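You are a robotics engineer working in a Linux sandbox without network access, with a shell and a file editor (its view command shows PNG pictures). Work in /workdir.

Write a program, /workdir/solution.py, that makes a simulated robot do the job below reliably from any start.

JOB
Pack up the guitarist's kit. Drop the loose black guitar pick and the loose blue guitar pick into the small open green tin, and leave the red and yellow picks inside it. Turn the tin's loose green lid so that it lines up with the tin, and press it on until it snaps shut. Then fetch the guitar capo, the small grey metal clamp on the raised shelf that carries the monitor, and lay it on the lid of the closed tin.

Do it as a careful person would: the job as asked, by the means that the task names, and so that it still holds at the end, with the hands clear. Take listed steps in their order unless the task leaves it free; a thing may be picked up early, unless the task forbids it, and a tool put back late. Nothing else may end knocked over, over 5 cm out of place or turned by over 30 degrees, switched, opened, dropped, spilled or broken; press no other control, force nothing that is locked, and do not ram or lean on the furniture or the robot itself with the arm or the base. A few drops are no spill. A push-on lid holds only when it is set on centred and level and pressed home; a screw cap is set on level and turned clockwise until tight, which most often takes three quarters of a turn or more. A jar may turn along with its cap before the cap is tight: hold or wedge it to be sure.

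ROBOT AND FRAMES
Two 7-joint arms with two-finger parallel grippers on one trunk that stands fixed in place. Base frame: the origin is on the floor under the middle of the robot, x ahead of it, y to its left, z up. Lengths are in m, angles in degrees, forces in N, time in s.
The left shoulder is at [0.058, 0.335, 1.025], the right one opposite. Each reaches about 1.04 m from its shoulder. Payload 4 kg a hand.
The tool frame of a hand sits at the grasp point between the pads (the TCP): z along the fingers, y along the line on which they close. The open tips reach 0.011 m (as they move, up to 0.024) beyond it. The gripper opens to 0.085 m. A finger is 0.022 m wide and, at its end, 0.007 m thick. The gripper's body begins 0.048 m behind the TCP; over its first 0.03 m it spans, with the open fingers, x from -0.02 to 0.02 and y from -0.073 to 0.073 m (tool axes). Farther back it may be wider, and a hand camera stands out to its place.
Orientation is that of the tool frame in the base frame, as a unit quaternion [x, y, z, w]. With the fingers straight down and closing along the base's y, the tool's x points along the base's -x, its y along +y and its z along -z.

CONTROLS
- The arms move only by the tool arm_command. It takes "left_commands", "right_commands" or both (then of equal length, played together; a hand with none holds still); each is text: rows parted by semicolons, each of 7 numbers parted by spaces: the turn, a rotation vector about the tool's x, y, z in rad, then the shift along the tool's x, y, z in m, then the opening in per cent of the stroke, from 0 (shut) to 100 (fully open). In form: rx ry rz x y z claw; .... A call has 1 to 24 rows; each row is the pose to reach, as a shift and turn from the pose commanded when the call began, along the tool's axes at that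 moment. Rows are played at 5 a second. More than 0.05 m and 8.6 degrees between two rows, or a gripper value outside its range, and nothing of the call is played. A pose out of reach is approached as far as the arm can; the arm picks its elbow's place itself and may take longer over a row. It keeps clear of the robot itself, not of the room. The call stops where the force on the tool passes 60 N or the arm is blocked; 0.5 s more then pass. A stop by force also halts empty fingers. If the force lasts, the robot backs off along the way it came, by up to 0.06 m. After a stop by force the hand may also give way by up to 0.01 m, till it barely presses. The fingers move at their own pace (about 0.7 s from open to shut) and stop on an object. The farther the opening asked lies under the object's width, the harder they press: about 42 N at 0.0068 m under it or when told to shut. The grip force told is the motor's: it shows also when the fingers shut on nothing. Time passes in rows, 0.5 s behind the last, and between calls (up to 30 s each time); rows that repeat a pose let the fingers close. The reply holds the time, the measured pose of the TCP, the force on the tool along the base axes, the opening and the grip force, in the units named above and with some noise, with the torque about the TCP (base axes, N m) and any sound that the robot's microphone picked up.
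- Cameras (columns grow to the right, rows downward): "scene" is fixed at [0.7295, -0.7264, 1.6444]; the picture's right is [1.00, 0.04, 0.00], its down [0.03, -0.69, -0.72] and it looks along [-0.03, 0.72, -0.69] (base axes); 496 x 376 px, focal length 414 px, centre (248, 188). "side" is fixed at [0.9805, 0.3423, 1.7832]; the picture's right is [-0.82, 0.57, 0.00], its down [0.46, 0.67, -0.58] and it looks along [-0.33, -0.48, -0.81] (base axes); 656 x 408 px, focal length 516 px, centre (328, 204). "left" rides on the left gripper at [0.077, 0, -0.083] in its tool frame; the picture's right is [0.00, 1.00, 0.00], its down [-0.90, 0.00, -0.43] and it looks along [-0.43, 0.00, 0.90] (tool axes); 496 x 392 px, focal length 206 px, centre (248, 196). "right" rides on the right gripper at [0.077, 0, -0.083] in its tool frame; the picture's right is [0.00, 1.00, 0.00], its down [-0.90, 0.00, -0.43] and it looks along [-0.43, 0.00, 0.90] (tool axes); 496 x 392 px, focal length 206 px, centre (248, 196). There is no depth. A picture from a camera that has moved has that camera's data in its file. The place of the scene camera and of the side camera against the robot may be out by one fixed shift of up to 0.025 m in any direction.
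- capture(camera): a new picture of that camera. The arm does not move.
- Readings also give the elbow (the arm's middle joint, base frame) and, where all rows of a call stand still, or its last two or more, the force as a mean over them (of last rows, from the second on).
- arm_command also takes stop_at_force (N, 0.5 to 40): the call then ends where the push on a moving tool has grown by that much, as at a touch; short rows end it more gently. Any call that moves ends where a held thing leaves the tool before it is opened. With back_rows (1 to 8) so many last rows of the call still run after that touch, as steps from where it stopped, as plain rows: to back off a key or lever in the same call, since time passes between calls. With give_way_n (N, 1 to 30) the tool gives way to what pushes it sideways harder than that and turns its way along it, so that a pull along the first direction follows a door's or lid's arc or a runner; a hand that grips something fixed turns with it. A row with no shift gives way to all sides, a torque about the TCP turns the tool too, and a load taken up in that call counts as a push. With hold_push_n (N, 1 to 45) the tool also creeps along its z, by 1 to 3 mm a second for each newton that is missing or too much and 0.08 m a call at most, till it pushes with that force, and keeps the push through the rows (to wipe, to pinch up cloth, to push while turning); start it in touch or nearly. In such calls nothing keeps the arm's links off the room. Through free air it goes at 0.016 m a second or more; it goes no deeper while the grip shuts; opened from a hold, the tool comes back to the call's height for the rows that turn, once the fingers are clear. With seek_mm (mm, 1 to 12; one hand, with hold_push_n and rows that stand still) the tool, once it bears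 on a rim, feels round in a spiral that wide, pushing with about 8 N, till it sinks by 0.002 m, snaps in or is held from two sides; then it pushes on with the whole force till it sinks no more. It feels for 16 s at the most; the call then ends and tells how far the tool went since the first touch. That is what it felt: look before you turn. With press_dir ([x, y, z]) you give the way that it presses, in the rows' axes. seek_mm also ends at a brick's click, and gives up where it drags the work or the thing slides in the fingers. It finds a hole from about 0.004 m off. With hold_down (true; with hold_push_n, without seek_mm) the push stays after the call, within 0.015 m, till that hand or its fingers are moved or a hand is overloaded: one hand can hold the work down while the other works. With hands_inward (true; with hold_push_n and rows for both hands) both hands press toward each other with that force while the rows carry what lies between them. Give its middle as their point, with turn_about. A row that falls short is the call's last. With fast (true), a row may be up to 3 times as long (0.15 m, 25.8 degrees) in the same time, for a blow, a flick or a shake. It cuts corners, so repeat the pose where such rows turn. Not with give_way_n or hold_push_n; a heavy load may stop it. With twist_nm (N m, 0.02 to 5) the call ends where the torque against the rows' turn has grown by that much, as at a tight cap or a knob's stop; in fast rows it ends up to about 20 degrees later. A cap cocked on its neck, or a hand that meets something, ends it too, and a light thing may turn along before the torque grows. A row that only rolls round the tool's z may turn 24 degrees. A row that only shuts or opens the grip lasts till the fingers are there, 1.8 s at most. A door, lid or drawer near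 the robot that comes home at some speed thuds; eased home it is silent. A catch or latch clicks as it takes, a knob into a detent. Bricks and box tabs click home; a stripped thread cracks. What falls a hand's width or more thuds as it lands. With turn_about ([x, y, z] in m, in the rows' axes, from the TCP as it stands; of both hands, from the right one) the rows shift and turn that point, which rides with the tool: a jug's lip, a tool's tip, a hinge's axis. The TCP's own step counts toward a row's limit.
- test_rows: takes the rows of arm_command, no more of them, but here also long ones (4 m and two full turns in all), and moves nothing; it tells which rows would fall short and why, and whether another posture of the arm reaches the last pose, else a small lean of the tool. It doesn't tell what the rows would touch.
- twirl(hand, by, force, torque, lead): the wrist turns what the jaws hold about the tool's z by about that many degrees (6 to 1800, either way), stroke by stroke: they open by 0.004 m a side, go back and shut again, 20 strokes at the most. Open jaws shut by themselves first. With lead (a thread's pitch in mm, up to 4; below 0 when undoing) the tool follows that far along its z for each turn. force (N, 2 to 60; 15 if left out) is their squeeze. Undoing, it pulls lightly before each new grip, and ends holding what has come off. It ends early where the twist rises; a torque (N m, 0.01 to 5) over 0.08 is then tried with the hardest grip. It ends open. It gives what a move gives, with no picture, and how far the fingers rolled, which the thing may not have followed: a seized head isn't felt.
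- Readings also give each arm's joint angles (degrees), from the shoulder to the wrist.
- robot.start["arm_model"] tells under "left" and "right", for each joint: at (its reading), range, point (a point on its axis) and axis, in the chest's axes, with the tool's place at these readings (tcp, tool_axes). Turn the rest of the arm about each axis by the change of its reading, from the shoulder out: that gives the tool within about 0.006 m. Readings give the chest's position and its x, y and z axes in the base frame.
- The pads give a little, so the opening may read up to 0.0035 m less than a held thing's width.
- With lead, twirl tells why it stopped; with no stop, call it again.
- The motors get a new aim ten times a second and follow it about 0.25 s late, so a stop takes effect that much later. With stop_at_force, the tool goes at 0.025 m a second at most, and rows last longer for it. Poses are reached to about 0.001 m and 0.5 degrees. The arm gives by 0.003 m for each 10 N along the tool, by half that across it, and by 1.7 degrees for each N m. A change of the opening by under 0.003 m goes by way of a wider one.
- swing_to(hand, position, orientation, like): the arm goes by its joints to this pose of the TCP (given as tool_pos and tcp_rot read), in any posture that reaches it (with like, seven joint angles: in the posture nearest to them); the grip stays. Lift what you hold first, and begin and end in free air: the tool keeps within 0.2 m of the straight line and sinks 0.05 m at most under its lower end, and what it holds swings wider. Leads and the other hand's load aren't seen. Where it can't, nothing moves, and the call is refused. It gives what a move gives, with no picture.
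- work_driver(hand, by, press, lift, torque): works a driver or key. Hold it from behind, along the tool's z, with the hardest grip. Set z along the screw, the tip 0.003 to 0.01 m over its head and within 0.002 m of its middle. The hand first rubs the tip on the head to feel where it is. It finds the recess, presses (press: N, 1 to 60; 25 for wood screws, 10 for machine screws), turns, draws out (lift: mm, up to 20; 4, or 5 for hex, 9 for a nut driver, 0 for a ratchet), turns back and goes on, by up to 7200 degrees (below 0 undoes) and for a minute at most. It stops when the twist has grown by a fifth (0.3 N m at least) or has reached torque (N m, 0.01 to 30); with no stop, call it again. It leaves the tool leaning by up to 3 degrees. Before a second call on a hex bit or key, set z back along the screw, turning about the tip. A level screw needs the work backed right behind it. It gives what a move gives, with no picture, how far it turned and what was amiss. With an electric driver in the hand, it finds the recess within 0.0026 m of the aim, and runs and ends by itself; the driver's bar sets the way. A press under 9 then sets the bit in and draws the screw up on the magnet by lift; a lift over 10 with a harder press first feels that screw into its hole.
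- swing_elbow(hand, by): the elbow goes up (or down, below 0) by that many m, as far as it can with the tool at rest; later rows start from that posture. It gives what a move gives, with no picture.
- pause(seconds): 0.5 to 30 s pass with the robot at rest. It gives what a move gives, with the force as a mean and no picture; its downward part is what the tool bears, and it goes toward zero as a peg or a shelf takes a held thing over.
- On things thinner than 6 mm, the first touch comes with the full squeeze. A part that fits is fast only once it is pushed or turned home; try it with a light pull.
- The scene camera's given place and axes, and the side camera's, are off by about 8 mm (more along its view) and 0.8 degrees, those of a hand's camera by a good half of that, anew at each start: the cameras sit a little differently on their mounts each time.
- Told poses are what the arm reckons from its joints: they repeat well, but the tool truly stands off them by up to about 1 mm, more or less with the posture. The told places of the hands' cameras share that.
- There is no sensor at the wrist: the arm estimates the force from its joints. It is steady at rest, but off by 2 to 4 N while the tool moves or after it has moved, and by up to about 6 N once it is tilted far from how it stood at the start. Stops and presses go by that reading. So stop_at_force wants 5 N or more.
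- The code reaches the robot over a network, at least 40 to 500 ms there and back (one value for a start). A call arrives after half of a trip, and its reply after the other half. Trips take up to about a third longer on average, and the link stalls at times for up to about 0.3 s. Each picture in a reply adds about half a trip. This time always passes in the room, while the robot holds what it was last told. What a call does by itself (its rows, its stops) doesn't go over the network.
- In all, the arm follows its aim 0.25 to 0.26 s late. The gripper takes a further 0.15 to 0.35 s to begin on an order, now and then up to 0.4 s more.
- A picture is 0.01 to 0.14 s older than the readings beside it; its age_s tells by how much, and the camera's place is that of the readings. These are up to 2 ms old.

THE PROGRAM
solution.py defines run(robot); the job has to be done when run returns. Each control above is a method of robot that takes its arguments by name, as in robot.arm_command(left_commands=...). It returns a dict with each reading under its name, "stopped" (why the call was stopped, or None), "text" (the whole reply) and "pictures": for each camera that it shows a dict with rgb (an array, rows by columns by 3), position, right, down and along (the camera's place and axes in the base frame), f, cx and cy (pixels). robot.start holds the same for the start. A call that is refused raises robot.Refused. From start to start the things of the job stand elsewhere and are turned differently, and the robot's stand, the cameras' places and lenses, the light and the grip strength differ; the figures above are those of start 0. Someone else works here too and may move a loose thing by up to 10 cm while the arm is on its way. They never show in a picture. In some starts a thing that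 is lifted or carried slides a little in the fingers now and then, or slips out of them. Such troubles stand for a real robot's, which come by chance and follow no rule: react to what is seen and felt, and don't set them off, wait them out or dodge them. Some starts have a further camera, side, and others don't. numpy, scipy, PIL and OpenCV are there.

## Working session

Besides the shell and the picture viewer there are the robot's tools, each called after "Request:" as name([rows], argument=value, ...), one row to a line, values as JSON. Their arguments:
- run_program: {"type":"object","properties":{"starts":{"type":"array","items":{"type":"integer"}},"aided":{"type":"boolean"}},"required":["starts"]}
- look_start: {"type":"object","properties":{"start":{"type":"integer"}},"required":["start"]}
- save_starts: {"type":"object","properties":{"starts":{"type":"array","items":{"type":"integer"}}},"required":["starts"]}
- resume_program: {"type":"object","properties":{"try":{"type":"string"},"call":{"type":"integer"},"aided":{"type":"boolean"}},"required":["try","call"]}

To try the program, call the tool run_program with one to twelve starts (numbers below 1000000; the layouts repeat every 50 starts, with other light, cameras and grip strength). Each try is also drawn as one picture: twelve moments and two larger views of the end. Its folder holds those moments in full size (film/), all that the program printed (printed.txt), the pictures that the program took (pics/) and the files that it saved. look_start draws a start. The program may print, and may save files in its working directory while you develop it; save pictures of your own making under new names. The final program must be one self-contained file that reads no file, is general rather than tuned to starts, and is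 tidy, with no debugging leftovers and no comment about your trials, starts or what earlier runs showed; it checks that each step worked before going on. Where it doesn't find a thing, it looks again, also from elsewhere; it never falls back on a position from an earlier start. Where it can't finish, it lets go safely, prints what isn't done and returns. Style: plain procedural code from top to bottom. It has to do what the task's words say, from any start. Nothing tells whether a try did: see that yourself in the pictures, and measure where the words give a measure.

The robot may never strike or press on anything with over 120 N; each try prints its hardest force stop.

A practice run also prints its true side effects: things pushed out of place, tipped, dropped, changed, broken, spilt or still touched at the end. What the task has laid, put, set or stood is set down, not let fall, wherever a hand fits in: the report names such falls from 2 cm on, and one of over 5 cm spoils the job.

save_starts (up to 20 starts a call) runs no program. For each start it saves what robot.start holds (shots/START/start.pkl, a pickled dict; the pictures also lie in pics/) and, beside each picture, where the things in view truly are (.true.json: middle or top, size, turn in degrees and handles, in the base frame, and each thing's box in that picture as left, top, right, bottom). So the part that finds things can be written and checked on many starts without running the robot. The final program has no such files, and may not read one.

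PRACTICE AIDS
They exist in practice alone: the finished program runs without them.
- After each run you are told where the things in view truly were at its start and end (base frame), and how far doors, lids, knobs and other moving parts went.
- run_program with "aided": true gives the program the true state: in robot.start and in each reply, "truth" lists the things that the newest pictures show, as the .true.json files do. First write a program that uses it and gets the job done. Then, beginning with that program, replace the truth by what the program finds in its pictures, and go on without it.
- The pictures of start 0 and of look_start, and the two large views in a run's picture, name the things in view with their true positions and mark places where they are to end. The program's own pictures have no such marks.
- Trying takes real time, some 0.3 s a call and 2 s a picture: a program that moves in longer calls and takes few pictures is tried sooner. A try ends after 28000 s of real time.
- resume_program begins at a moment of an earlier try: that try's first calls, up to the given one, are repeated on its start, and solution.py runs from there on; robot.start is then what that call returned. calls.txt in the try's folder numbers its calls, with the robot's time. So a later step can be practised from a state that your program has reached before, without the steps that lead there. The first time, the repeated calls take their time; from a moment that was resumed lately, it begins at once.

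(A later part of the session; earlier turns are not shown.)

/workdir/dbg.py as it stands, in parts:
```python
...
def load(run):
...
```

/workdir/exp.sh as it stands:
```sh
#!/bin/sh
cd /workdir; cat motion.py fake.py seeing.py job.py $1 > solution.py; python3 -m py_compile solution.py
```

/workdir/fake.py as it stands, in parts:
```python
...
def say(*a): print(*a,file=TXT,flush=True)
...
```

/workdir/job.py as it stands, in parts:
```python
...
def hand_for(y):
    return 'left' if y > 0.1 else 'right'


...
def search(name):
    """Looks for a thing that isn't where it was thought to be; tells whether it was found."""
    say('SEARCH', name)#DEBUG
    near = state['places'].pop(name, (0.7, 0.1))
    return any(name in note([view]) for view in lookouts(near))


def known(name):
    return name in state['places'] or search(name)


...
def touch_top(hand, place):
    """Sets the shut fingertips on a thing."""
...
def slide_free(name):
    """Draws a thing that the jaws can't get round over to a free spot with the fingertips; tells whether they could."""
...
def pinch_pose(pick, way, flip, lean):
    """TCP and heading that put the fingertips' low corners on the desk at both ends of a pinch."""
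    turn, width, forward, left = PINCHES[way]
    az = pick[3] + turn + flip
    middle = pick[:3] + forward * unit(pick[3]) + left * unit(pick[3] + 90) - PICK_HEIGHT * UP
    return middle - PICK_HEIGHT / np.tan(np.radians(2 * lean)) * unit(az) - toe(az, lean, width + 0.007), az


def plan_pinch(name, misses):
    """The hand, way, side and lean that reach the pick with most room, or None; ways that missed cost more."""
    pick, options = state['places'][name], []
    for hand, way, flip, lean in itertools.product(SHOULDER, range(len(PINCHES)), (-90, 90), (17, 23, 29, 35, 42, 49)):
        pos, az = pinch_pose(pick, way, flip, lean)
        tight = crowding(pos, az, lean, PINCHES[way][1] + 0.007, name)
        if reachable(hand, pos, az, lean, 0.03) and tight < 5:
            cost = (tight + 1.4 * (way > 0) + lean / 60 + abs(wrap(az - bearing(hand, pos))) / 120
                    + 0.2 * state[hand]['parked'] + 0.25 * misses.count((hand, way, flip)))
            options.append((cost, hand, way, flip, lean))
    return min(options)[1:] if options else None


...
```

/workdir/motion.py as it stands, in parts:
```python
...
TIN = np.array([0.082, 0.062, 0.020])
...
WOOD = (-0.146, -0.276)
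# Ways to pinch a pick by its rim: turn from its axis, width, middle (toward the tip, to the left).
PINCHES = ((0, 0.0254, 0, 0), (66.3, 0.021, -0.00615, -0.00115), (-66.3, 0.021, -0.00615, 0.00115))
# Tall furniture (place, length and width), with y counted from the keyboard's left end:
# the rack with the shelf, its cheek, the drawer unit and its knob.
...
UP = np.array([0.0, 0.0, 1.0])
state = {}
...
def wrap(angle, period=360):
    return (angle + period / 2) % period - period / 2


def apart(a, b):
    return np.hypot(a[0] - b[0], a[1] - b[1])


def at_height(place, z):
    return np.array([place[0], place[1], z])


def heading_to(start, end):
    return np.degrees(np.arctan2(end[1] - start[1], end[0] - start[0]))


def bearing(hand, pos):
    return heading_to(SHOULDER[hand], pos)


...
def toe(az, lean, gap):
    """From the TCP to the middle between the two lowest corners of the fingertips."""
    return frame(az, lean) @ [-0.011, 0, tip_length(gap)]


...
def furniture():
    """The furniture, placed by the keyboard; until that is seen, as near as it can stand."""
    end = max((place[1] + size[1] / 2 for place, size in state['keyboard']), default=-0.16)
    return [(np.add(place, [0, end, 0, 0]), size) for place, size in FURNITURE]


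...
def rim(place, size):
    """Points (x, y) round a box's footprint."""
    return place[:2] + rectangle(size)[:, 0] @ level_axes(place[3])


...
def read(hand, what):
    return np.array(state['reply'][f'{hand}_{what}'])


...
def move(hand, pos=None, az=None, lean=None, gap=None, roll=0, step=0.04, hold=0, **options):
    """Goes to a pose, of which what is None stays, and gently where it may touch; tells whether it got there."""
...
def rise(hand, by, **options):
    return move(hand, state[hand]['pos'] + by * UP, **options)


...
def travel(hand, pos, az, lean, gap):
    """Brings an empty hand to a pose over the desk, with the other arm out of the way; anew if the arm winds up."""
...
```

```bash
cd /workdir; cat > t54.py <<'E'
import pickle,glob,sys,numpy as np,collections
R=[dict(r,s=f.split('start')[1].split('/')[0]) for f in glob.glob('runs/%s_*/out.pkl'%sys.argv[1]) for r in pickle.load(open(f,'rb'))]
print(len(R))
def tab(*ks):
    C=collections.defaultdict(list)
    for r in R: C[tuple(r[k] for k in ks)].append(r)
    print(ks,' | '.join('%s %d/%d'%(','.join(map(str,k)),sum(r['kept'] for r in v),len(v)) for k,v in sorted(C.items())))
for r in R: r['side']=(r['way']==1)==(r['flip']>0)
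for k in sys.argv[2:]: tab(*k.split(','))
print('moved',sorted([(round(r['moved'],3),r['sq'],r['lean'],r['ok']) for r in R if 'moved' in r])[-8:])
E
python3 t54.py 084 s lean sq ahead way,flip lean,sq lean,ahead sq,ahead side,ahead side,lean
```

```text
257
('s',) 0 7/42 | 3 9/41 | 40 13/43 | 44 10/43 | 45 9/44 | 48 7/44
('lean',) 17 11/83 | 29 16/85 | 42 28/89
('sq',) 1.5 24/93 | 2.2 20/84 | 3.0 11/80
('ahead',) -2.0 6/63 | -0.7 24/75 | 0.7 15/55 | 2.0 10/64
('way', 'flip') 1,-90 6/32 | 1,90 16/60 | 2,-90 19/80 | 2,90 14/85
('lean', 'sq') 17,1.5 6/26 | 17,2.2 3/27 | 17,3.0 2/30 | 29,1.5 6/29 | 29,2.2 7/31 | 29,3.0 3/25 | 42,1.5 12/38 | 42,2.2 10/26 | 42,3.0 6/25
('lean', 'ahead') 17,-2.0 2/20 | 17,-0.7 2/24 | 17,0.7 5/20 | 17,2.0 2/19 | 29,-2.0 0/15 | 29,-0.7 9/31 | 29,0.7 3/20 | 29,2.0 4/19 | 42,-2.0 4/28 | 42,-0.7 13/20 | 42,0.7 7/15 | 42,2.0 4/26
('sq', 'ahead') 1.5,-2.0 3/19 | 1.5,-0.7 10/26 | 1.5,0.7 7/21 | 1.5,2.0 4/27 | 2.2,-2.0 2/22 | 2.2,-0.7 9/28 | 2.2,0.7 6/17 | 2.2,2.0 3/17 | 3.0,-2.0 1/22 | 3.0,-0.7 5/21 | 3.0,0.7 2/17 | 3.0,2.0 3/20
('side', 'ahead') False,-2.0 1/30 | False,-0.7 8/29 | False,0.7 6/27 | False,2.0 5/31 | True,-2.0 5/33 | True,-0.7 16/46 | True,0.7 9/28 | True,2.0 5/33
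('side', 'lean') False,17 4/45 | False,29 9/42 | False,42 7/30 | True,17 7/38 | True,29 7/43 | True,42 21/59
moved [(np.float64(0.008), 2.2, 17, False), (np.float64(0.008), 2.2, 29, False), (np.float64(0.009), 2.2, 42, True), (np.float64(0.01), 1.5, 42, False), (np.float64(0.019), 1.5, 29, True), (np.float64(0.022), 3.0, 42, True), (np.float64(0.024), 1.5, 29, True), (np.float64(0.026), 1.5, 42, True)]
```

```bash
cd /workdir && python3 - <<'E'
def sub(path,pairs):
    s=open(path).read()
    for a,b in pairs:
        assert s.count(a)==1,(path,a,s.count(a))
        s=s.replace(a,b)
    open(path,'w').write(s)
sub('motion.py',[("""# Ways to pinch a pick by its rim: turn from its axis, width, middle (toward the tip, to the left).
PINCHES = ((0, 0.0254, 0, 0), (66.3, 0.021, -0.00615, -0.00115), (-66.3, 0.021, -0.00615, 0.00115))
""","""# Ways to pinch a pick by its rim: turn from its axis, width, middle (toward the tip, to the left), best lean.
PINCHES = ((0, 0.0254, 0, 0, 17), (66.3, 0.021, -0.00615, -0.00115, 42), (-66.3, 0.021, -0.00615, 0.00115, 42))
""")])
sub('job.py',[("turn, width, forward, left = PINCHES[way]","turn, width, forward, left, _ = PINCHES[way]"),
("cost = (tight + 1.4 * (way > 0) + lean / 60 + abs(wrap(az - bearing(hand, pos))) / 120","cost = (tight + 1.1 * (way > 0) + abs(lean - PINCHES[way][4]) / 50 + abs(wrap(az - bearing(hand, pos))) / 120")])
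E
cat > e27.py <<'E'

def drag(name,target,hand,az,lean):
    for _ in range(3):
        if not known(name): return
        p=state['places'][name]
        if apart(p,target)<0.006: break
        travel(hand,p[:3]-toe(az,lean,0)+0.035*UP,az,lean,0); touch_top(hand,p); rise(hand,-0.002)
        move(hand,state[hand]['pos']+at_height(np.array(target)-p[:2],0),step=0.006,stop_at_force=15); rise(hand,0.05)
        state['places'][name]=state[hand]['pos']; search(name)
    say('PLACED',target,state['places'].get(name))
def free(name,label):
    n=0
    while n<5 and known(name) and plan_pinch(name,[]) is None:
        before=state['places'][name]; n+=1
        ok=slide_free(name); print('  slid',before[:2],'->',ok and state['places'][name][:2])
        if not ok: break
    print(label,'slides',n,known(name) and plan_pinch(name,[]))
_pack=pack; _survey=survey
def survey():
    _survey()
    wall=furniture()[2][0][1]-0.25; rng=np.random.default_rng(int(abs(state['robot'].start['left_tool_pos'][0])*1e4))
    name=max(('black','blue'),key=lambda n:state['places'][n][1])
    drag(name,(rng.uniform(0.78,0.86),wall-0.024),'left',55,50); free(name,'wall')
    drag(name,(0.872,wall-0.028),'left',40,55); free(name,'corner')
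    drag(name,(0.908,wall-0.12),'left',10,55); free(name,'rack')
    drag(name,(rng.uniform(0.79,0.85),wall-0.016),'left',60,55)
    name='black' if name=='blue' else 'blue'
    p,tin=state['places'][name],state['places']['tin']
    edge=min(rim(tin,TIN+0.028),key=lambda q:apart(q,p)); az=heading_to(p,tin); h=hand_for(p[1])
    az=bearing(h,p)+np.clip(wrap(az-bearing(h,p)),-60,60)
    if edge[0]>0.52 and apart(edge,p)<0.13: drag(name,tuple(edge),h,az,35)
E
./exp.sh e27.py
```

```text
(no output)
```

Request:
run_program(starts=[42,43,46,34,21,6], aided=true)

```text
start 42: the program ran to its end; ended at 528 s after 207 calls; force stops 0; side effects: none; picture: runs/085_start42/film.png
truly, at the start (base frame, m): guitar pick middle [0.64, 0.108, 0.821], turned -174.0 degrees; pick tin middle [0.622, 0.025, 0.83], turned -135.0 degrees; guitar pick middle [0.788, 0.35, 0.821], turned 119.0 degrees; guitar capo middle [0.988, -0.308, 0.987], turned -93.0 degrees; tin lid middle [0.63, 0.2, 0.824], turned -90.0 degrees
truly, at the end (base frame, m): guitar pick middle [0.625, 0.025, 0.825], turned -96.0 degrees; pick tin middle [0.63, 0.025, 0.83], turned -135.0 degrees; guitar pick middle [0.634, 0.019, 0.827], turned 37.0 degrees; guitar capo middle [0.635, 0.028, 0.853], turned -49.0 degrees; tin lid middle [0.63, 0.025, 0.839], turned -135.0 degrees; gel wrist rest middle [0.596, -0.609, 0.828]; pop filter middle [0.378, -0.865, 1.02], turned to -0.0 degrees (shut 0.0, open -60.0); keypad zero key middle [0.71, -0.471, 0.827], slid to -0.0 (shut 0.0, open 0.002); keypad enter key middle [0.719, -0.517, 0.827], slid to -0.0 (shut 0.0, open 0.002); second shift key middle [0.728, -0.364, 0.827], slid to -0.0 (shut 0.0, open 0.002); instant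 print middle [0.825, 0.472, 0.981], turned -86.0 degrees
truly, parts that move: forward arrow key slides from 0 (shut) to 2 (open) mm: -0 at the start, -0 to -0 on the way, -0 at the end; keypad zero key slides from 0 (shut) to 2 (open) mm: -0 at the start, -0 to -0 on the way, -0 at the end; keypad dot key slides from 0 (shut) to 2 (open) mm: -0 at the start, -0 to -0 on the way, -0 at the end; second ctrl key slides from 0 (shut) to 2 (open) mm: -0 at the start, -0 to -0 on the way, -0 at the end; pop filter turns from 0 (shut) to -60 (open) degrees: -0 at the start, -0 to -0 on the way, -0 at the end; keypad enter key slides from 0 (shut) to 2 (open) mm: -0 at the start, -0 to -0 on the way, -0 at the end; up arrow key slides from 0 (shut) to 2 (open) mm: -0 at the start, -0 to -0 on the way, -0 at the end; keypad two key slides from 0 (shut) to 2 (open) mm: -0 at the start, -0 to -0 on the way, -0 at the end
  slid [0.813  0.4121] -> [0.8037 0.3835]
wall slides 1 ('left', 2, 90, 42)
  slid [0.872  0.4097] -> [0.8225 0.3771]
corner slides 1 ('left', 2, 90, 42)
rack slides 0 ('left', 1, -90, 49)
Done.

start 43: the program ran to its end; ended at 519 s after 234 calls; force stops 0; side effects: none; picture: runs/085_start43/film.png
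truly, at the start (base frame, m): guitar pick middle [0.558, 0.131, 0.821], turned -17.0 degrees; pick tin middle [0.73, 0.11, 0.83], turned -77.0 degrees; guitar pick middle [0.839, 0.345, 0.821], turned 165.0 degrees; guitar capo middle [0.988, -0.308, 0.987], turned -93.0 degrees; tin lid middle [0.63, 0.2, 0.824], turned -90.0 degrees
truly, at the end (base frame, m): guitar pick middle [0.738, 0.103, 0.826], turned -21.0 degrees; pick tin middle [0.738, 0.104, 0.83], turned -79.0 degrees; guitar pick middle [0.742, 0.106, 0.827], turned 99.0 degrees; guitar capo middle [0.74, 0.108, 0.853], turned -49.0 degrees; tin lid middle [0.739, 0.104, 0.839], turned -79.0 degrees; gel wrist rest middle [0.596, -0.61, 0.828]; pop filter middle [0.378, -0.865, 1.02], turned to -0.0 degrees (shut 0.0, open -60.0); keypad zero key middle [0.71, -0.472, 0.827], slid to -0.0 (shut 0.0, open 0.002); forward arrow key middle [0.71, -0.44, 0.827], slid to -0.0 (shut 0.0, open 0.002); down arrow key middle [0.71, -0.421, 0.827], slid to -0.0 (shut 0.0, open 0.002); back arrow key middle [0.71, -0.403, 0.827], slid to -0.0 (shut 0.0, open 0.002); second ctrl key middle [0.71, -0.376, 0.827], slid to -0.0 (shut 0.0, open 0.002); second fn key middle [0.71, -0.353, 0.827], slid to -0.0 (shut 0.0, open 0.002); keypad one key middle [0.728, -0.462, 0.827], slid to -0.0 (shut 0.0, open 0.002); up arrow key middle [0.728, -0.421, 0.827], slid to -0.0 (shut 0.0, open 0.002); menu key middle [0.71, -0.332, 0.827], slid to -0.0 (shut 0.0, open 0.002)
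truly, parts that move: forward arrow key slides from 0 (shut) to 2 (open) mm: -0 at the start, -0 to -0 on the way, -0 at the end; keypad zero key slides from 0 (shut) to 2 (open) mm: -0 at the start, -0 to -0 on the way, -0 at the end; down arrow key slides from 0 (shut) to 2 (open) mm: -0 at the start, -0 to -0 on the way, -0 at the end; back arrow key slides from 0 (shut) to 2 (open) mm: -0 at the start, -0 to -0 on the way, -0 at the end; second ctrl key slides from 0 (shut) to 2 (open) mm: -0 at the start, -0 to -0 on the way, -0 at the end; pop filter turns from 0 (shut) to -60 (open) degrees: -0 at the start, -0 to -0 on the way, -0 at the end; second fn key slides from 0 (shut) to 2 (open) mm: -0 at the start, -0 to -0 on the way, -0 at the end; keypad enter key slides from 0 (shut) to 2 (open) mm: -0 at the start, -0 to -0 on the way, -0 at the end
  slid [0.8009 0.4128] -> [0.7932 0.3568]
wall slides 1 ('left', 1, -90, 42)
  slid [0.8712 0.4074] -> [0.8176 0.3747]
corner slides 1 ('left', 1, -90, 42)
  slid [0.908  0.3164] -> [0.8327 0.2823]
rack slides 1 ('left', 0, -90, 23)
Done.

start 46: the program ran to its end; ended at 507 s after 274 calls; force stops 0; side effects: none; picture: runs/085_start46/film.png
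truly, at the start (base frame, m): guitar pick middle [0.765, 0.148, 0.821], turned -98.0 degrees; pick tin middle [0.537, 0.115, 0.83], turned -118.0 degrees; guitar pick middle [0.735, 0.37, 0.821], turned 153.0 degrees; guitar capo middle [0.988, -0.258, 0.987], turned -93.0 degrees; tin lid middle [0.63, 0.25, 0.824], turned -90.0 degrees; guitar pick middle [0.521, 0.121, 0.825], turned -28.0 degrees; guitar pick middle [0.553, 0.104, 0.825], turned -28.0 degrees
truly, at the end (base frame, m): guitar pick middle [0.54, 0.123, 0.826], turned -138.0 degrees; pick tin middle [0.544, 0.117, 0.83], turned -118.0 degrees; guitar pick middle [0.549, 0.12, 0.827], turned 90.0 degrees; guitar capo middle [0.542, 0.118, 0.852], turned -41.0 degrees; tin lid middle [0.544, 0.117, 0.838], turned -118.0 degrees; gel wrist rest middle [0.596, -0.56, 0.828]; pop filter middle [0.378, -0.815, 1.02], turned to -0.0 degrees (shut 0.0, open -60.0); keypad zero key middle [0.71, -0.422, 0.827], slid to -0.0 (shut 0.0, open 0.002); down arrow key middle [0.71, -0.371, 0.827], slid to -0.0 (shut 0.0, open 0.002); second ctrl key middle [0.71, -0.326, 0.827], slid to -0.0 (shut 0.0, open 0.002); second fn key middle [0.71, -0.303, 0.827], slid to -0.0 (shut 0.0, open 0.002); instant print middle [0.825, 0.522, 0.981], turned -86.0 degrees
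truly, parts that move: pop filter turns from 0 (shut) to -60 (open) degrees: -0 at the start, -0 to -0 on the way, -0 at the end; keypad enter key slides from 0 (shut) to 2 (open) mm: -0 at the start, -0 to -0 on the way, -0 at the end; second ctrl key slides from 0 (shut) to 2 (open) mm: -0 at the start, -0 to -0 on the way, -0 at the end; second fn key slides from 0 (shut) to 2 (open) mm: -0 at the start, -0 to -0 on the way, -0 at the end; keypad four key slides from 0 (shut) to 2 (open) mm: -0 at the start, -0 to -0 on the way, -0 at the end; menu key slides from 0 (shut) to 2 (open) mm: -0 at the start, -0 to -0 on the way, -0 at the end; second shift key slides from 0 (shut) to 2 (open) mm: -0 at the start, -0 to -0 on the way, -0 at the end; ctrl key slides from 0 (shut) to 2 (open) mm: -0 at the start, -0 to -0 on the way, -0 at the end
  slid [0.819  0.4523] -> [0.7952 0.3882]
wall slides 1 ('left', 1, -90, 42)
  slid [0.8721 0.4518] -> [0.8135 0.4074]
corner slides 1 ('left', 1, -90, 42)
  slid [0.9081 0.3613] -> [0.8324 0.339 ]
rack slides 1 ('left', 0, -90, 23)
Done.

start 34: the program ran to its end; ended at 539 s after 272 calls; force stops 0; side effects: none; picture: runs/085_start34/film.png
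truly, at the start (base frame, m): guitar pick middle [0.771, 0.065, 0.821], turned -106.0 degrees; pick tin middle [0.768, 0.001, 0.83], turned -170.0 degrees; guitar pick middle [0.813, 0.296, 0.821], turned 80.0 degrees; guitar capo middle [0.988, -0.308, 0.987], turned -93.0 degrees; tin lid middle [0.63, 0.2, 0.824], turned -90.0 degrees
truly, at the end (base frame, m): guitar pick middle [0.769, -0.012, 0.826], turned -156.0 degrees; pick tin middle [0.771, -0.01, 0.83], turned -174.0 degrees; guitar pick middle [0.772, -0.011, 0.827], turned -27.0 degrees; guitar capo middle [0.771, -0.008, 0.852], turned -80.0 degrees; tin lid middle [0.771, -0.01, 0.838], turned -174.0 degrees; gel wrist rest middle [0.596, -0.609, 0.828]; keypad zero key middle [0.71, -0.471, 0.827], slid to -0.0 (shut 0.0, open 0.002); pop filter middle [0.378, -0.865, 1.02], turned to -0.0 degrees (shut 0.0, open -60.0); down arrow key middle [0.71, -0.421, 0.827], slid to -0.0 (shut 0.0, open 0.002); second ctrl key middle [0.71, -0.375, 0.827], slid to -0.0 (shut 0.0, open 0.002); keypad enter key middle [0.719, -0.517, 0.827], slid to -0.0 (shut 0.0, open 0.002); second fn key middle [0.71, -0.353, 0.827], slid to -0.0 (shut 0.0, open 0.002); menu key middle [0.71, -0.332, 0.827], slid to -0.0 (shut 0.0, open 0.002); second shift key middle [0.728, -0.364, 0.827], slid to -0.0 (shut 0.0, open 0.002); second alt key middle [0.71, -0.309, 0.827], slid to -0.0 (shut 0.0, open 0.002); instant print middle [0.825, 0.472, 0.981], turned -86.0 degrees
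truly, parts that move: down arrow key slides from 0 (shut) to 2 (open) mm: -0 at the start, -0 to -0 on the way, -0 at the end; keypad zero key slides from 0 (shut) to 2 (open) mm: -0 at the start, -0 to -0 on the way, -0 at the end; back arrow key slides from 0 (shut) to 2 (open) mm: -0 at the start, -0 to -0 on the way, -0 at the end; keypad dot key slides from 0 (shut) to 2 (open) mm: -0 at the start, -0 to -0 on the way, -0 at the end; second ctrl key slides from 0 (shut) to 2 (open) mm: -0 at the start, -0 to -0 on the way, -0 at the end; second fn key slides from 0 (shut) to 2 (open) mm: -0 at the start, -0 to -0 on the way, -0 at the end; pop filter turns from 0 (shut) to -60 (open) degrees: -0 at the start, -0 to -0 on the way, -0 at the end; keypad enter key slides from 0 (shut) to 2 (open) mm: -0 at the start, -0 to -0 on the way, -0 at the end
  slid [0.856 0.41 ] -> [0.7976 0.3581]
wall slides 1 ('left', 0, 90, 49)
  slid [0.8714 0.4093] -> [0.7918 0.3584]
corner slides 1 ('left', 2, -90, 42)
rack slides 0 ('left', 2, 90, 49)
Done.

start 21: the program ran to its end; ended at 519 s after 228 calls; force stops 0; side effects: none; picture: runs/085_start21/film.png
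truly, at the start (base frame, m): guitar pick middle [0.813, -0.043, 0.821], turned -146.0 degrees; pick tin middle [0.734, 0.078, 0.83], turned -112.0 degrees; guitar pick middle [0.888, 0.33, 0.821], turned 3.0 degrees; guitar capo middle [0.988, -0.308, 0.987], turned -93.0 degrees; tin lid middle [0.63, 0.2, 0.824], turned -90.0 degrees
truly, at the end (base frame, m): guitar pick middle [0.737, 0.084, 0.826], turned -126.0 degrees; pick tin middle [0.74, 0.082, 0.83], turned -112.0 degrees; guitar pick middle [0.737, 0.08, 0.827], turned -88.0 degrees; guitar capo middle [0.74, 0.087, 0.853], turned -49.0 degrees; tin lid middle [0.741, 0.082, 0.839], turned -112.0 degrees; gel wrist rest middle [0.596, -0.61, 0.828]; pop filter middle [0.378, -0.865, 1.02], turned to -0.0 degrees (shut 0.0, open -60.0); second shift key middle [0.728, -0.364, 0.827], slid to -0.0 (shut 0.0, open 0.002); instant print middle [0.825, 0.472, 0.981], turned -86.0 degrees
truly, parts that move: back arrow key slides from 0 (shut) to 2 (open) mm: -0 at the start, -0 to -0 on the way, -0 at the end; second ctrl key slides from 0 (shut) to 2 (open) mm: -0 at the start, -0 to -0 on the way, -0 at the end; pop filter turns from 0 (shut) to -60 (open) degrees: -0 at the start, -0 to -0 on the way, -0 at the end; second fn key slides from 0 (shut) to 2 (open) mm: -0 at the start, -0 to -0 on the way, -0 at the end; menu key slides from 0 (shut) to 2 (open) mm: -0 at the start, -0 to -0 on the way, -0 at the end; second shift key slides from 0 (shut) to 2 (open) mm: -0 at the start, -0 to -0 on the way, -0 at the end; second alt key slides from 0 (shut) to 2 (open) mm: -0 at the start, -0 to -0 on the way, -0 at the end; slash key slides from 0 (shut) to 2 (open) mm: -0 at the start, -0 to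 -0 on the way, -0 at the end
  slid [0.8083 0.4102] -> [0.7964 0.3705]
wall slides 1 ('left', 1, 90, 42)
  slid [0.8675 0.4045] -> [0.8309 0.3808]
  slid [0.8309 0.3808] -> [0.8157 0.3682]
  slid [0.8157 0.3682] -> [0.8009 0.3554]
corner slides 3 ('left', 1, 90, 42)
rack slides 0 ('left', 0, 90, 49)
Done.

start 6: the program ran to its end; ended at 767 s after 356 calls; force stops 0; side effects: none; picture: runs/085_start6/film.png
truly, at the start (base frame, m): guitar pick middle [0.646, -0.012, 0.821], turned -169.0 degrees; pick tin middle [0.684, 0.073, 0.83], turned -24.0 degrees; guitar pick middle [0.756, 0.315, 0.821], turned -25.0 degrees; guitar capo middle [0.988, -0.308, 0.987], turned -93.0 degrees; tin lid middle [0.63, 0.2, 0.824], turned -90.0 degrees
truly, at the end (base frame, m): guitar pick middle [0.69, 0.078, 0.826], turned -145.0 degrees; pick tin middle [0.689, 0.078, 0.83], turned -26.0 degrees; guitar pick middle [0.93, 0.315, 0.821], turned -38.0 degrees; guitar capo middle [0.988, -0.308, 0.987], turned -93.0 degrees; tin lid middle [0.63, 0.2, 0.824], turned -90.0 degrees; gel wrist rest middle [0.596, -0.61, 0.828]; pop filter middle [0.378, -0.865, 1.02], turned to -0.0 degrees (shut 0.0, open -60.0); keypad zero key middle [0.71, -0.472, 0.827], slid to -0.0 (shut 0.0, open 0.002); down arrow key middle [0.71, -0.421, 0.827], slid to -0.0 (shut 0.0, open 0.002); back arrow key middle [0.71, -0.403, 0.827], slid to -0.0 (shut 0.0, open 0.002); second ctrl key middle [0.71, -0.376, 0.827], slid to -0.0 (shut 0.0, open 0.002); keypad enter key middle [0.719, -0.517, 0.827], slid to -0.0 (shut 0.0, open 0.002); second fn key middle [0.71, -0.353, 0.827], slid to -0.0 (shut 0.0, open 0.002); up arrow key middle [0.728, -0.421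, 0.827], slid to -0.0 (shut 0.0, open 0.002); menu key middle [0.71, -0.332, 0.827], slid to -0.0 (shut 0.0, open 0.002); second shift key middle [0.728, -0.364, 0.827], slid to -0.0 (shut 0.0, open 0.002)
truly, parts that move: forward arrow key slides from 0 (shut) to 2 (open) mm: -0 at the start, -0 to -0 on the way, -0 at the end; keypad zero key slides from 0 (shut) to 2 (open) mm: -0 at the start, -0 to -0 on the way, -0 at the end; down arrow key slides from 0 (shut) to 2 (open) mm: -0 at the start, -0 to -0 on the way, -0 at the end; back arrow key slides from 0 (shut) to 2 (open) mm: -0 at the start, -0 to -0 on the way, -0 at the end; keypad dot key slides from 0 (shut) to 2 (open) mm: -0 at the start, -0 to -0 on the way, -0 at the end; second ctrl key slides from 0 (shut) to 2 (open) mm: -0 at the start, -0 to -0 on the way, -0 at the end; pop filter turns from 0 (shut) to -60 (open) degrees: -0 at the start, -0 to -0 on the way, -0 at the end; second fn key slides from 0 (shut) to 2 (open) mm: -0 at the start, -0 to -0 on the way, -0 at the end
  slid [0.8547 0.4103] -> [0.7939 0.3567]
wall slides 1 ('left', 1, 90, 42)
  slid [0.8733 0.4063] -> [0.7938 0.3519]
corner slides 1 ('left', 1, 90, 42)
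  slid [0.9078 0.317 ] -> [0.9101 0.3168]
  slid [0.9101 0.3168] -> [0.9112 0.3162]
  slid [0.9112 0.3162] -> False
rack slides 3 False
Not done: blue pick into the tin, lid pressed on, capo on the lid
```

```bash
cd /workdir; ls; wc -l motion.py seeing.py job.py; cat motion.py
```

```text
__pycache__
aid.py
build.sh
cal.pkl
cal2.pkl
cams.pkl
capo_stats.pkl
core.py
data.py
dbg.py
desk_stats.pkl
e1.py
e10.py
e11.py
e13.py
e14.py
e15.py
e16.py
e17.py
e18.py
e19.py
e2.py
e20.py
e21.py
e22.py
e23.py
e24.py
e25.py
e26.py
e27.py
e3.py
e4.py
e5.py
e6.py
e7.py
e8.py
e9.py
ev.py
ev.sh
exp.sh
fake.py
fakevision.py
job.py
job_024.py
job_049.py
job_056.py
job_064.py
job_071.py
job_072.py
job_079.py
job_080.py
job_aided.py
lib0.py
lib1.py
lib2.py
log.sh
mont.py
motion.py
motion_024.py
motion_049.py
motion_056.py
motion_064.py
motion_071.py
motion_072.py
motion_079.py
motion_080.py
motion_aided.py
mounts.pkl
o1.txt
o10.txt
o2.txt
o48.txt
o9.txt
old_solution.py
pics
res.sh
rows.pkl
runs
seeing.py
seeing_024.py
seeing_049.py
seeing_056.py
seeing_064.py
seeing_071.py
seeing_072.py
seeing_079.py
seeing_080.py
shelf_stats.pkl
shots
show.py
sm.py
solution.py
solution_final_a.py
start0
t1.py
t10.py
t11.py
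t12.py
t13.py
t14.py
t15.py
t16.py
t17.py
t18.py
t19.py
t2.py
t20.py
t21.py
t22.py
t23.py
t24.py
t25.py
t26.py
t27.py
t28.py
t29.py
t3.py
t30.py
t31.py
t32.py
t33.py
t34.py
t35.py
t36.py
t37.py
t38.py
t39.py
t4.py
t40.py
t41.py
t42.py
t43.py
t44.py
t45.py
t46.py
t47.py
t48.py
t49.py
t5.py
t50.py
t51.py
t52.py
t53.py
t54.py
t6.py
t7.py
t8.py
t9.py
tab.py
tab2.py
tab3.py
tj.sh
tr.sh
truth.py
v
  398 motion.py
  356 seeing.py
  763 job.py
 1517 total
"""Packs the guitarist's kit: two picks into the tin, the lid pressed on, the capo laid on top."""
import contextlib
import functools
import itertools

import cv2
import numpy as np
from scipy.spatial.transform import Rotation

# A thing's place is [x, y, z of its top, heading of its long axis]; metres and degrees.
DESK, SHELF = 0.82, 0.975
TIN = np.array([0.082, 0.062, 0.020])
LID = np.array([0.086, 0.066, 0.008])
BAR = np.array([0.070, 0.015, 0.016])
PICK_HEIGHT, TIN_FLOOR, CLOSED_TOP = 0.0012, DESK + 0.004, DESK + 0.022
CAPO_MIDDLE, CAPO_WIDTH = 0.0195, 0.048
SIZES = {'tin': TIN, 'lid': LID, 'closed tin': np.array([0.086, 0.066, 0.022]),
         'black': (0.024, 0.02), 'blue': (0.024, 0.02)}
KEYS, KEYBOARD_LENGTH = DESK + 0.009, 0.44
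# Areas in which things are looked for (ranges of x and y), and the grid on which they are mapped.
WORK_AREA = ((0.502, 0.92), (-0.35, 0.55))
WHOLE_DESK = ((0.502, 0.96), (-0.55, 0.55))
SHELF_AREA = ((0.93, 1.10), (-0.55, 0.05))
CELL = 0.0015
# The desk's wood in white light: greenness and blueness.
WOOD = (-0.146, -0.276)
# Ways to pinch a pick by its rim: turn from its axis, width, middle (toward the tip, to the left), best lean.
PINCHES = ((0, 0.0254, 0, 0, 17), (66.3, 0.021, -0.00615, -0.00115, 42), (-66.3, 0.021, -0.00615, 0.00115, 42))
# Tall furniture (place, length and width), with y counted from the keyboard's left end:
# the rack with the shelf, its cheek, the drawer unit and its knob.
FURNITURE = (((1.125, 0, SHELF, 0), (0.40, 2.0)), ((0.99, 0.529, SHELF, 0), (0.20, 0.04)),
             ((0.962, 0.792, 0.982, 0), (0.40, 0.50)), ((0.762, 0.67, 0.92, 0), (0.05, 0.10)))
# Sidesteps (x, y) by which a way is led round the furniture.
SIDESTEPS = ((0, -0.04), (-0.04, 0), (0, -0.08), (-0.07, -0.07), (0, -0.14), (-0.14, 0), (-0.14, -0.14))
# Poses from which the desk is seen (x, y, heading, lean); the first six cover all of it.
LOOKOUTS = ((0.47, 0.27, 0, 25), (0.58, 0.27, 0, 25), (0.68, 0.25, 0, 30),
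            (0.47, -0.03, 0, 25), (0.58, -0.03, 0, 25), (0.68, -0.03, 0, 30),
            (0.50, 0.40, -20, 30), (0.52, 0.12, -30, 20), (0.68, 0.12, -15, 35), (0.52, -0.18, 25, 30),
            (0.70, -0.22, 15, 35), (0.72, -0.34, -10, 35), (0.56, -0.38, 0, 25))
LOOKOUT_HEIGHT = DESK + 0.135
SHELF_LOOKOUTS = ((0.84, -0.30), (0.87, -0.16), (0.88, -0.38))
# How far a tin that is out of reach is pulled nearer for each degree that it is turned.
PULL = 0.0015
# The leans at which an overturned capo is gripped and let go again.
TURNING_OVER = (58, -55)
# How a lid that was let go may rest (height, slopes along and across it): beside the tin, on its rim, or leaning on it.
LID_RESTS = ((0.008, (0, 0)), (0.027, (0, 0)),
             (0.028, (0.14, 0)), (0.028, (-0.14, 0)), (0.028, (0, 0.16)), (0.028, (0, -0.16)),
             (0.021, (0.26, 0)), (0.021, (-0.26, 0)), (0.021, (0, 0.33)), (0.021, (0, -0.33)))
# The way of the lid's low corner from the tin's: mm along both walls, mm up, and how far the lid is tipped.
HOOKING = ((-5, 10, 0), (-5, 7, 0.5), (-5, 4, 1), (-5, 0, 1), (-5, -5, 1), (-5, -5, 1),
           (-2, -5, 1), (1, -5, 1), (3.5, -5, 1),
           (3.7, -5, 0.8), (3.9, -5, 0.6), (4.1, -4.8, 0.4), (4.3, -4.5, 0.2), (4.5, -4.2, 0), (4.5, -4.2, 0))

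SHOULDER = {'left': np.array([0.058, 0.335, 1.025]), 'right': np.array([0.058, -0.335, 1.025])}
WRIST_REACH = 0.712
# Joint angles of an arm with its elbow up and nothing twisted.
EASY_POSTURE = [0, 5, 0, 100, 0, 68, 0]
FULL_GAP = 0.085
UP = np.array([0.0, 0.0, 1.0])

state = {}


# ---------------------------------------------------------------- geometry

def unit(az):
    return np.array([np.cos(np.radians(az)), np.sin(np.radians(az)), 0.0])


def wrap(angle, period=360):
    return (angle + period / 2) % period - period / 2


def apart(a, b):
    return np.hypot(a[0] - b[0], a[1] - b[1])


def at_height(place, z):
    return np.array([place[0], place[1], z])


def heading_to(start, end):
    return np.degrees(np.arctan2(end[1] - start[1], end[0] - start[0]))


def bearing(hand, pos):
    return heading_to(SHOULDER[hand], pos)


def frame(az, lean, roll=0):
    """Tool axes with the fingers leaning toward heading az and the camera on top; roll lifts the left jaw."""
    lean, roll = np.radians([lean, roll])
    y = unit(az - 90) * np.cos(roll) - UP * np.sin(roll)
    z = unit(az) * np.sin(lean) + np.cross(unit(az), y) * np.cos(lean)
    return np.column_stack([np.cross(y, z), y, z])


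def tip_length(gap):
    """How far the fingertips stand out beyond the TCP; they move on an arc."""
    return np.sqrt(0.0572 ** 2 - (gap / 2 - 0.005) ** 2) - 0.0329


def toe(az, lean, gap):
    """From the TCP to the middle between the two lowest corners of the fingertips."""
    return frame(az, lean) @ [-0.011, 0, tip_length(gap)]


def in_reach(hand, pos, az, lean, roll=0):
    wrist = pos - 0.31 * frame(az, lean, roll)[:, 2]
    return np.linalg.norm(wrist - SHOULDER[hand]) < WRIST_REACH and abs(wrap(az - bearing(hand, pos))) < 140


@functools.lru_cache
def hand_points(gap):
    """Points on the outside of fingers, gripper, camera and wrist, in the tool frame."""
    points = []
    for back, outs, half in ((0, (0, 0.008), 0.011), (0.008, (0, 0.008), 0.011), (0.017, (0, 0.015), 0.0135),
                             (0.028, (0, 0.018), 0.0135), (0.039, (0, 0.014, 0.028), 0.02),
                             (0.052, (0, 0.016, 0.033), 0.02)):
        points += [(x, side * (gap / 2 + out), tip_length(gap) - back)
                   for x in (-half, 0, half) for out in outs for side in (-1, 1)]
    points += [(x, y, z) for x in (-0.02, 0.02) for y in np.linspace(-0.07, 0.07, 7) for z in (-0.05, -0.07)]
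    points += [(x, y, z) for x, z in ((0.07, -0.075), (0.096, -0.072), (0.108, -0.095)) for y in (-0.022, 0, 0.022)]
    points += [(0.08, y, z) for y in (-0.045, 0, 0.045) for z in (-0.14, -0.18)]
    points += [0.047 * unit(a) - back * UP for a in range(0, 360, 45) for back in np.arange(0.09, 0.34, 0.03)]
    return np.array(points)


def clearance(pos, az, lean, gap, boxes):
    """Least distance between the hand and upright boxes; negative inside one."""
    points = pos + hand_points(gap) @ frame(az, lean).T
    least = 1.0
    for place, size in boxes:
        rel = points - place[:3]
        out = np.column_stack([abs(rel @ unit(place[3])) - size[0] / 2,
                               abs(rel @ unit(place[3] + 90)) - size[1] / 2, rel[:, 2]])
        least = min(least, (np.linalg.norm(np.maximum(out, 0), axis=1) + np.minimum(out.max(axis=1), 0)).min())
    return least


def furniture():
    """The furniture, placed by the keyboard; until that is seen, as near as it can stand."""
    end = max((place[1] + size[1] / 2 for place, size in state['keyboard']), default=-0.16)
    return [(np.add(place, [0, end, 0, 0]), size) for place, size in FURNITURE]


def reachable(hand, pos, az, lean, above=0):
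    """Whether the open hand gets to this pose, and to the one so far above it, clear of the furniture."""
    return all(in_reach(hand, each, az, lean) and clearance(each, az, lean, FULL_GAP, furniture()) > 0.006
               for each in (pos + above * UP, pos))


def crowding(pos, az, lean, gap, but):
    """Cost of coming near the furniture or any known thing except the one named."""
    things = [(place, SIZES[name]) for name, place in state['places'].items() if name != but] + state['keyboard']
    return (max(0, 0.004 - clearance(pos, az, lean, gap, things)) * 1000
            + max(0, 0.02 - clearance(pos, az, lean, gap, furniture())) * 200)


def outside(points, place, size):
    """How far points (x, y) lie outside a thing's footprint; negative inside."""
    rel = np.asarray(points)[..., :2] - place[:2]
    return np.maximum(abs(rel @ unit(place[3])[:2]) - size[0] / 2, abs(rel @ unit(place[3] + 90)[:2]) - size[1] / 2)


def level_axes(heading):
    return np.array([unit(heading)[:2], unit(heading + 90)[:2]])


def rim(place, size):
    """Points (x, y) round a box's footprint."""
    return place[:2] + rectangle(size)[:, 0] @ level_axes(place[3])


def overlap(place, size, other, other_size):
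    """How far one thing's outline reaches into another's footprint; negative if they are apart."""
    return -outside(rim(place, size), other, other_size).min()


def on_tin(lid):
    """Whether a lid at this place must lie or lean on the tin."""
    tin = state['places'].get('tin')
    return tin is not None and (overlap(lid, LID, tin, TIN) > 0.005 or apart(lid, tin) < 0.03)


def desk_grid(z):
    return [np.array([x, y, z]) for x in np.arange(0.54, 0.85, 0.03) for y in np.arange(-0.32, 0.42, 0.03)]


def on_keys(point, margin):
    return any(outside(point, *box) < margin for box in state['keyboard'])


def free_desk(point):
    """Whether a thing let go over this point would lie on the desk, beside the keyboard and off the furniture."""
    return (point[0] > WORK_AREA[0][0] + 0.015 and not on_keys(point, 0.03)
            and all(outside(point, *box) > 0.095 for box in furniture()))


def facing(place, az):
    """The direction of a thing's long axis that is nearest to az."""
    return az + wrap(place[3] - az, 180)


def around(place, reach):
    return (place[0] - reach, place[0] + reach), (place[1] - reach, place[1] + reach)


# ---------------------------------------------------------------- arms

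def read(hand, what):
    return np.array(state['reply'][f'{hand}_{what}'])


def tcp(hand):
    return read(hand, 'tool_pos') - state[hand]['too_high'] * UP


def tool_pose(hand):
    return tcp(hand), Rotation.from_quat(read(hand, 'tcp_rot')).as_matrix()


def adopt(hand, pos, axes):
    """Takes this as the pose that the hand was last told."""
    az = np.degrees(np.arctan2(axes[0, 1], -axes[1, 1]))
    lean, roll = np.degrees(np.arcsin([axes[:, 2] @ unit(az), -axes[2, 1]]))
    state[hand].update(pos=pos, axes=axes, lean=lean, roll=roll, az=bearing(hand, pos) + wrap(az - bearing(hand, pos)))


def play(hand, poses, **options):
    """Leads a hand through poses (position, axes); tells whether it got to the last one."""
    arm = state[hand]
    for first in range(0, len(poses), 24):
        part = poses[first:first + 24]
        rows = [[*Rotation.from_matrix(arm['axes'].T @ axes).as_rotvec(), *(arm['axes'].T @ (pos - arm['pos'])),
                 min(100, arm['gap'] / 0.000851)] for pos, axes in part]
        text = ';'.join(' '.join(f'{value:.5f}' for value in row) for row in rows)
        state['reply'] = state['robot'].arm_command(**{f'{hand}_commands': text}, **options)
        trace(hand, part[-1], options)#DEBUG
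        state['snapped'] |= 'snap' in state['reply']['text']
        pos, axes = tool_pose(hand)
        astray = np.linalg.norm(pos - part[-1][0]) > 0.012 or np.linalg.norm(axes - part[-1][1]) > 0.1
        if state['reply']['stopped'] or astray or 'hold_push_n' in options:
            if astray and not state['reply']['stopped']: say('ASTRAY')#DEBUG
            adopt(hand, pos, axes)
            return False
        adopt(hand, *part[-1])
    return True


def steps_along(corners, step):
    """Poses (x, y, z, heading, lean, roll) at short steps from each corner of a way to the next."""
    poses = []
    for start, goal in zip(corners, corners[1:]):
        count = np.ceil(max(0.5, np.linalg.norm((goal - start)[:3]) / step, np.linalg.norm((goal - start)[3:]) / 7.5))
        poses += list(np.linspace(start, goal, int(count) + 1)[1:])
    return poses


def route(start, goal, gap):
    """The corners of a way, straight unless the furniture is in it, and whether it draws very near to that."""
    def room(poses):
        return min(clearance(pose[:3], *pose[3:5], gap, furniture()) for pose in poses)
    ways = [[start, goal]]
    for sidestep in SIDESTEPS:
        first, last = np.array([start, goal]) + [*sidestep, 0, 0, 0, 0]
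        ways += [[start, last, last, goal], [start, first, first, goal], [start, first, first, last, last, goal]]
    enough = min(0.02, room([start, goal]) - 0.002)
    way = next((way for way in ways if room(steps_along(way, 0.01)) > enough), ways[0])
    return way, room(steps_along(way, 0.01)) < min(0.006, room([start]) - 0.001)


def move(hand, pos=None, az=None, lean=None, gap=None, roll=0, step=0.04, hold=0, **options):
    """Goes to a pose, of which what is None stays, and gently where it may touch; tells whether it got there."""
    arm = state[hand]
    start = np.array([*arm['pos'], arm['az'], arm['lean'], arm['roll']])
    goal = np.array([*(arm['pos'] if pos is None else pos), arm['az'] if az is None else az,
                     arm['lean'] if lean is None else lean, roll])
    goal[3] = bearing(hand, goal) + wrap(goal[3] - bearing(hand, goal))
    arm['gap'] = arm['gap'] if gap is None else gap
    way, tight = route(start, goal, arm['gap'])
    if len(way) > 2 or tight: say('ROUTE', [(c - start)[:3] for c in way[1:]], tight)#DEBUG
    if tight:
        options.setdefault('stop_at_force', 8)
    return play(hand, [(pose[:3], frame(*pose[3:])) for pose in steps_along(way, step) + [goal] * hold], **options)


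def aim(hand, pos):
    """The pose to command so that the hand, with its present offset, ends over pos."""
    return pos + at_height(state[hand]['pos'] - tcp(hand), 0)


def rise(hand, by, **options):
    return move(hand, state[hand]['pos'] + by * UP, **options)


def lift_clear(hand, z):
    """Raises an empty hand to at least this height."""
    for _ in range(2):
        if state[hand]['pos'][2] < z - 0.002:
            move(hand, at_height(state[hand]['pos'], z))


def feel_down(hand, pos, **options):
    """Sinks slowly toward pos until it touches; returns how far above pos it ended."""
    move(hand, pos, step=0.003, stop_at_force=5, **options)
    return tcp(hand)[2] - pos[2]


def touch_desk(hand, pos):
    """Feels for the desk, due at pos, and corrects the height that the arm reckons; tells whether the way was free."""
    arm = state[hand]
    error = feel_down(hand, pos - 0.009 * UP) - 0.009
    if abs(arm['too_high'] + error) > 0.0055:
        return error < 0
    arm.update(too_high=arm['too_high'] + error, pos=arm['pos'] - error * UP)
    say('HEIGHT', hand, round(arm['too_high'] * 1000, 1))#DEBUG
    return True


def twist(hand):
    """How far the joints that turn the arm about itself have wound up; the last one may go farther."""
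    return (abs(read(hand, 'joint angles')[::2]) - [0, 0, 0, 55]).max()


def unwind(hand):
    """Swings the arm into an easy posture with the hand staying where it is."""
    arm = state[hand]
    position = arm['pos'] + arm['too_high'] * UP
    with contextlib.suppress(state['robot'].Refused):
        state['reply'] = state['robot'].swing_to(hand=hand, position=position.tolist(), like=EASY_POSTURE,
                                                 orientation=Rotation.from_matrix(arm['axes']).as_quat().tolist())
        say('UNWIND', hand, state['reply']['stopped'], read(hand, 'joint angles'))#DEBUG
        if state['reply']['stopped']:
            adopt(hand, *tool_pose(hand))


def park(hand):
    if not state[hand]['parked']:
        lift_clear(hand, DESK + 0.08)
        move(hand, [0.40, 0.46 if hand == 'left' else -0.46, 1.10], 0, 15)
        state[hand]['parked'] = True
        if twist(hand) > 50:
            unwind(hand)


def travel(hand, pos, az, lean, gap):
    """Brings an empty hand to a pose over the desk, with the other arm out of the way; anew if the arm winds up."""
    park('right' if hand == 'left' else 'left')
    arm = state[hand]
    for again in (False, True):
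        if again:
            park(hand)
        arm['parked'] = False
        if apart(arm['pos'], pos) > 0.03 or abs(wrap(arm['az'] - az)) > 25:
            lift_clear(hand, DESK + 0.07)
            if pos[2] < DESK + 0.07:
                move(hand, at_height(pos, DESK + 0.07), az, lean, gap)
        move(hand, pos, az, lean, gap, hold=1)
        if twist(hand) < 95:
            break


def carry(hand, pos, az, lean, holds, step=0.025):
    """Moves a held thing to a pose, going on after a stop while it is still held; tells whether it got there."""
    for _ in range(4):
        if move(hand, pos, az, lean, step=step, hold=1) or not holds(hand):
            return holds(hand)
    return False


def carry_over_desk(hand, pos, az, lean, holds, avoid):
    """Carries a thing at a level, by a way round the things to avoid where the straight one crosses them."""
    arm = state[hand]
    start, options = arm['pos'], []
    for via in [(start + pos) / 2] + desk_grid(pos[2]):
        way = np.concatenate([np.linspace(start, via, 20), np.linspace(via, pos, 20)])
        lengths = np.linalg.norm(np.diff(way, axis=0), axis=1)
        over = sum(lengths[outside(way[1:], place, size) < 0.025].sum() for place, size in avoid)
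        share = lengths[:19].sum() / max(lengths.sum(), 0.001)
        turn = wrap(arm['az'] - bearing(hand, start)) * (1 - share) + wrap(az - bearing(hand, pos)) * share
        pose = via, bearing(hand, via) + turn, arm['lean'] + share * (lean - arm['lean'])
        if not options or reachable(hand, *pose):
            options.append((lengths.sum() + 8 * over + 0.02 * bool(options), pose))
    detour = min(options, key=lambda option: option[0])
    return (detour is options[0] or carry(hand, *detour[1], holds)) and carry(hand, pos, az, lean, holds)


def stand_off(hand, pos, az, lean, distance):
    """A pose short of this one and facing it, from which the place is seen past a thing held well over the desk."""
    options = []
    for aside in range(-120, 121, 15):
        spot, heading = pos - distance * unit(az + aside), az + 0.4 * aside
        cost = (abs(aside) / 100 + 3 * apart(spot, state[hand]['pos'])
                + 40 * max(0, 0.55 - spot[0]) + 3 * on_keys(spot, 0.03))
        options.append((cost + 5 * (not reachable(hand, spot, heading, lean)), spot, heading))
    return min(options, key=lambda option: option[0])[1:]
```

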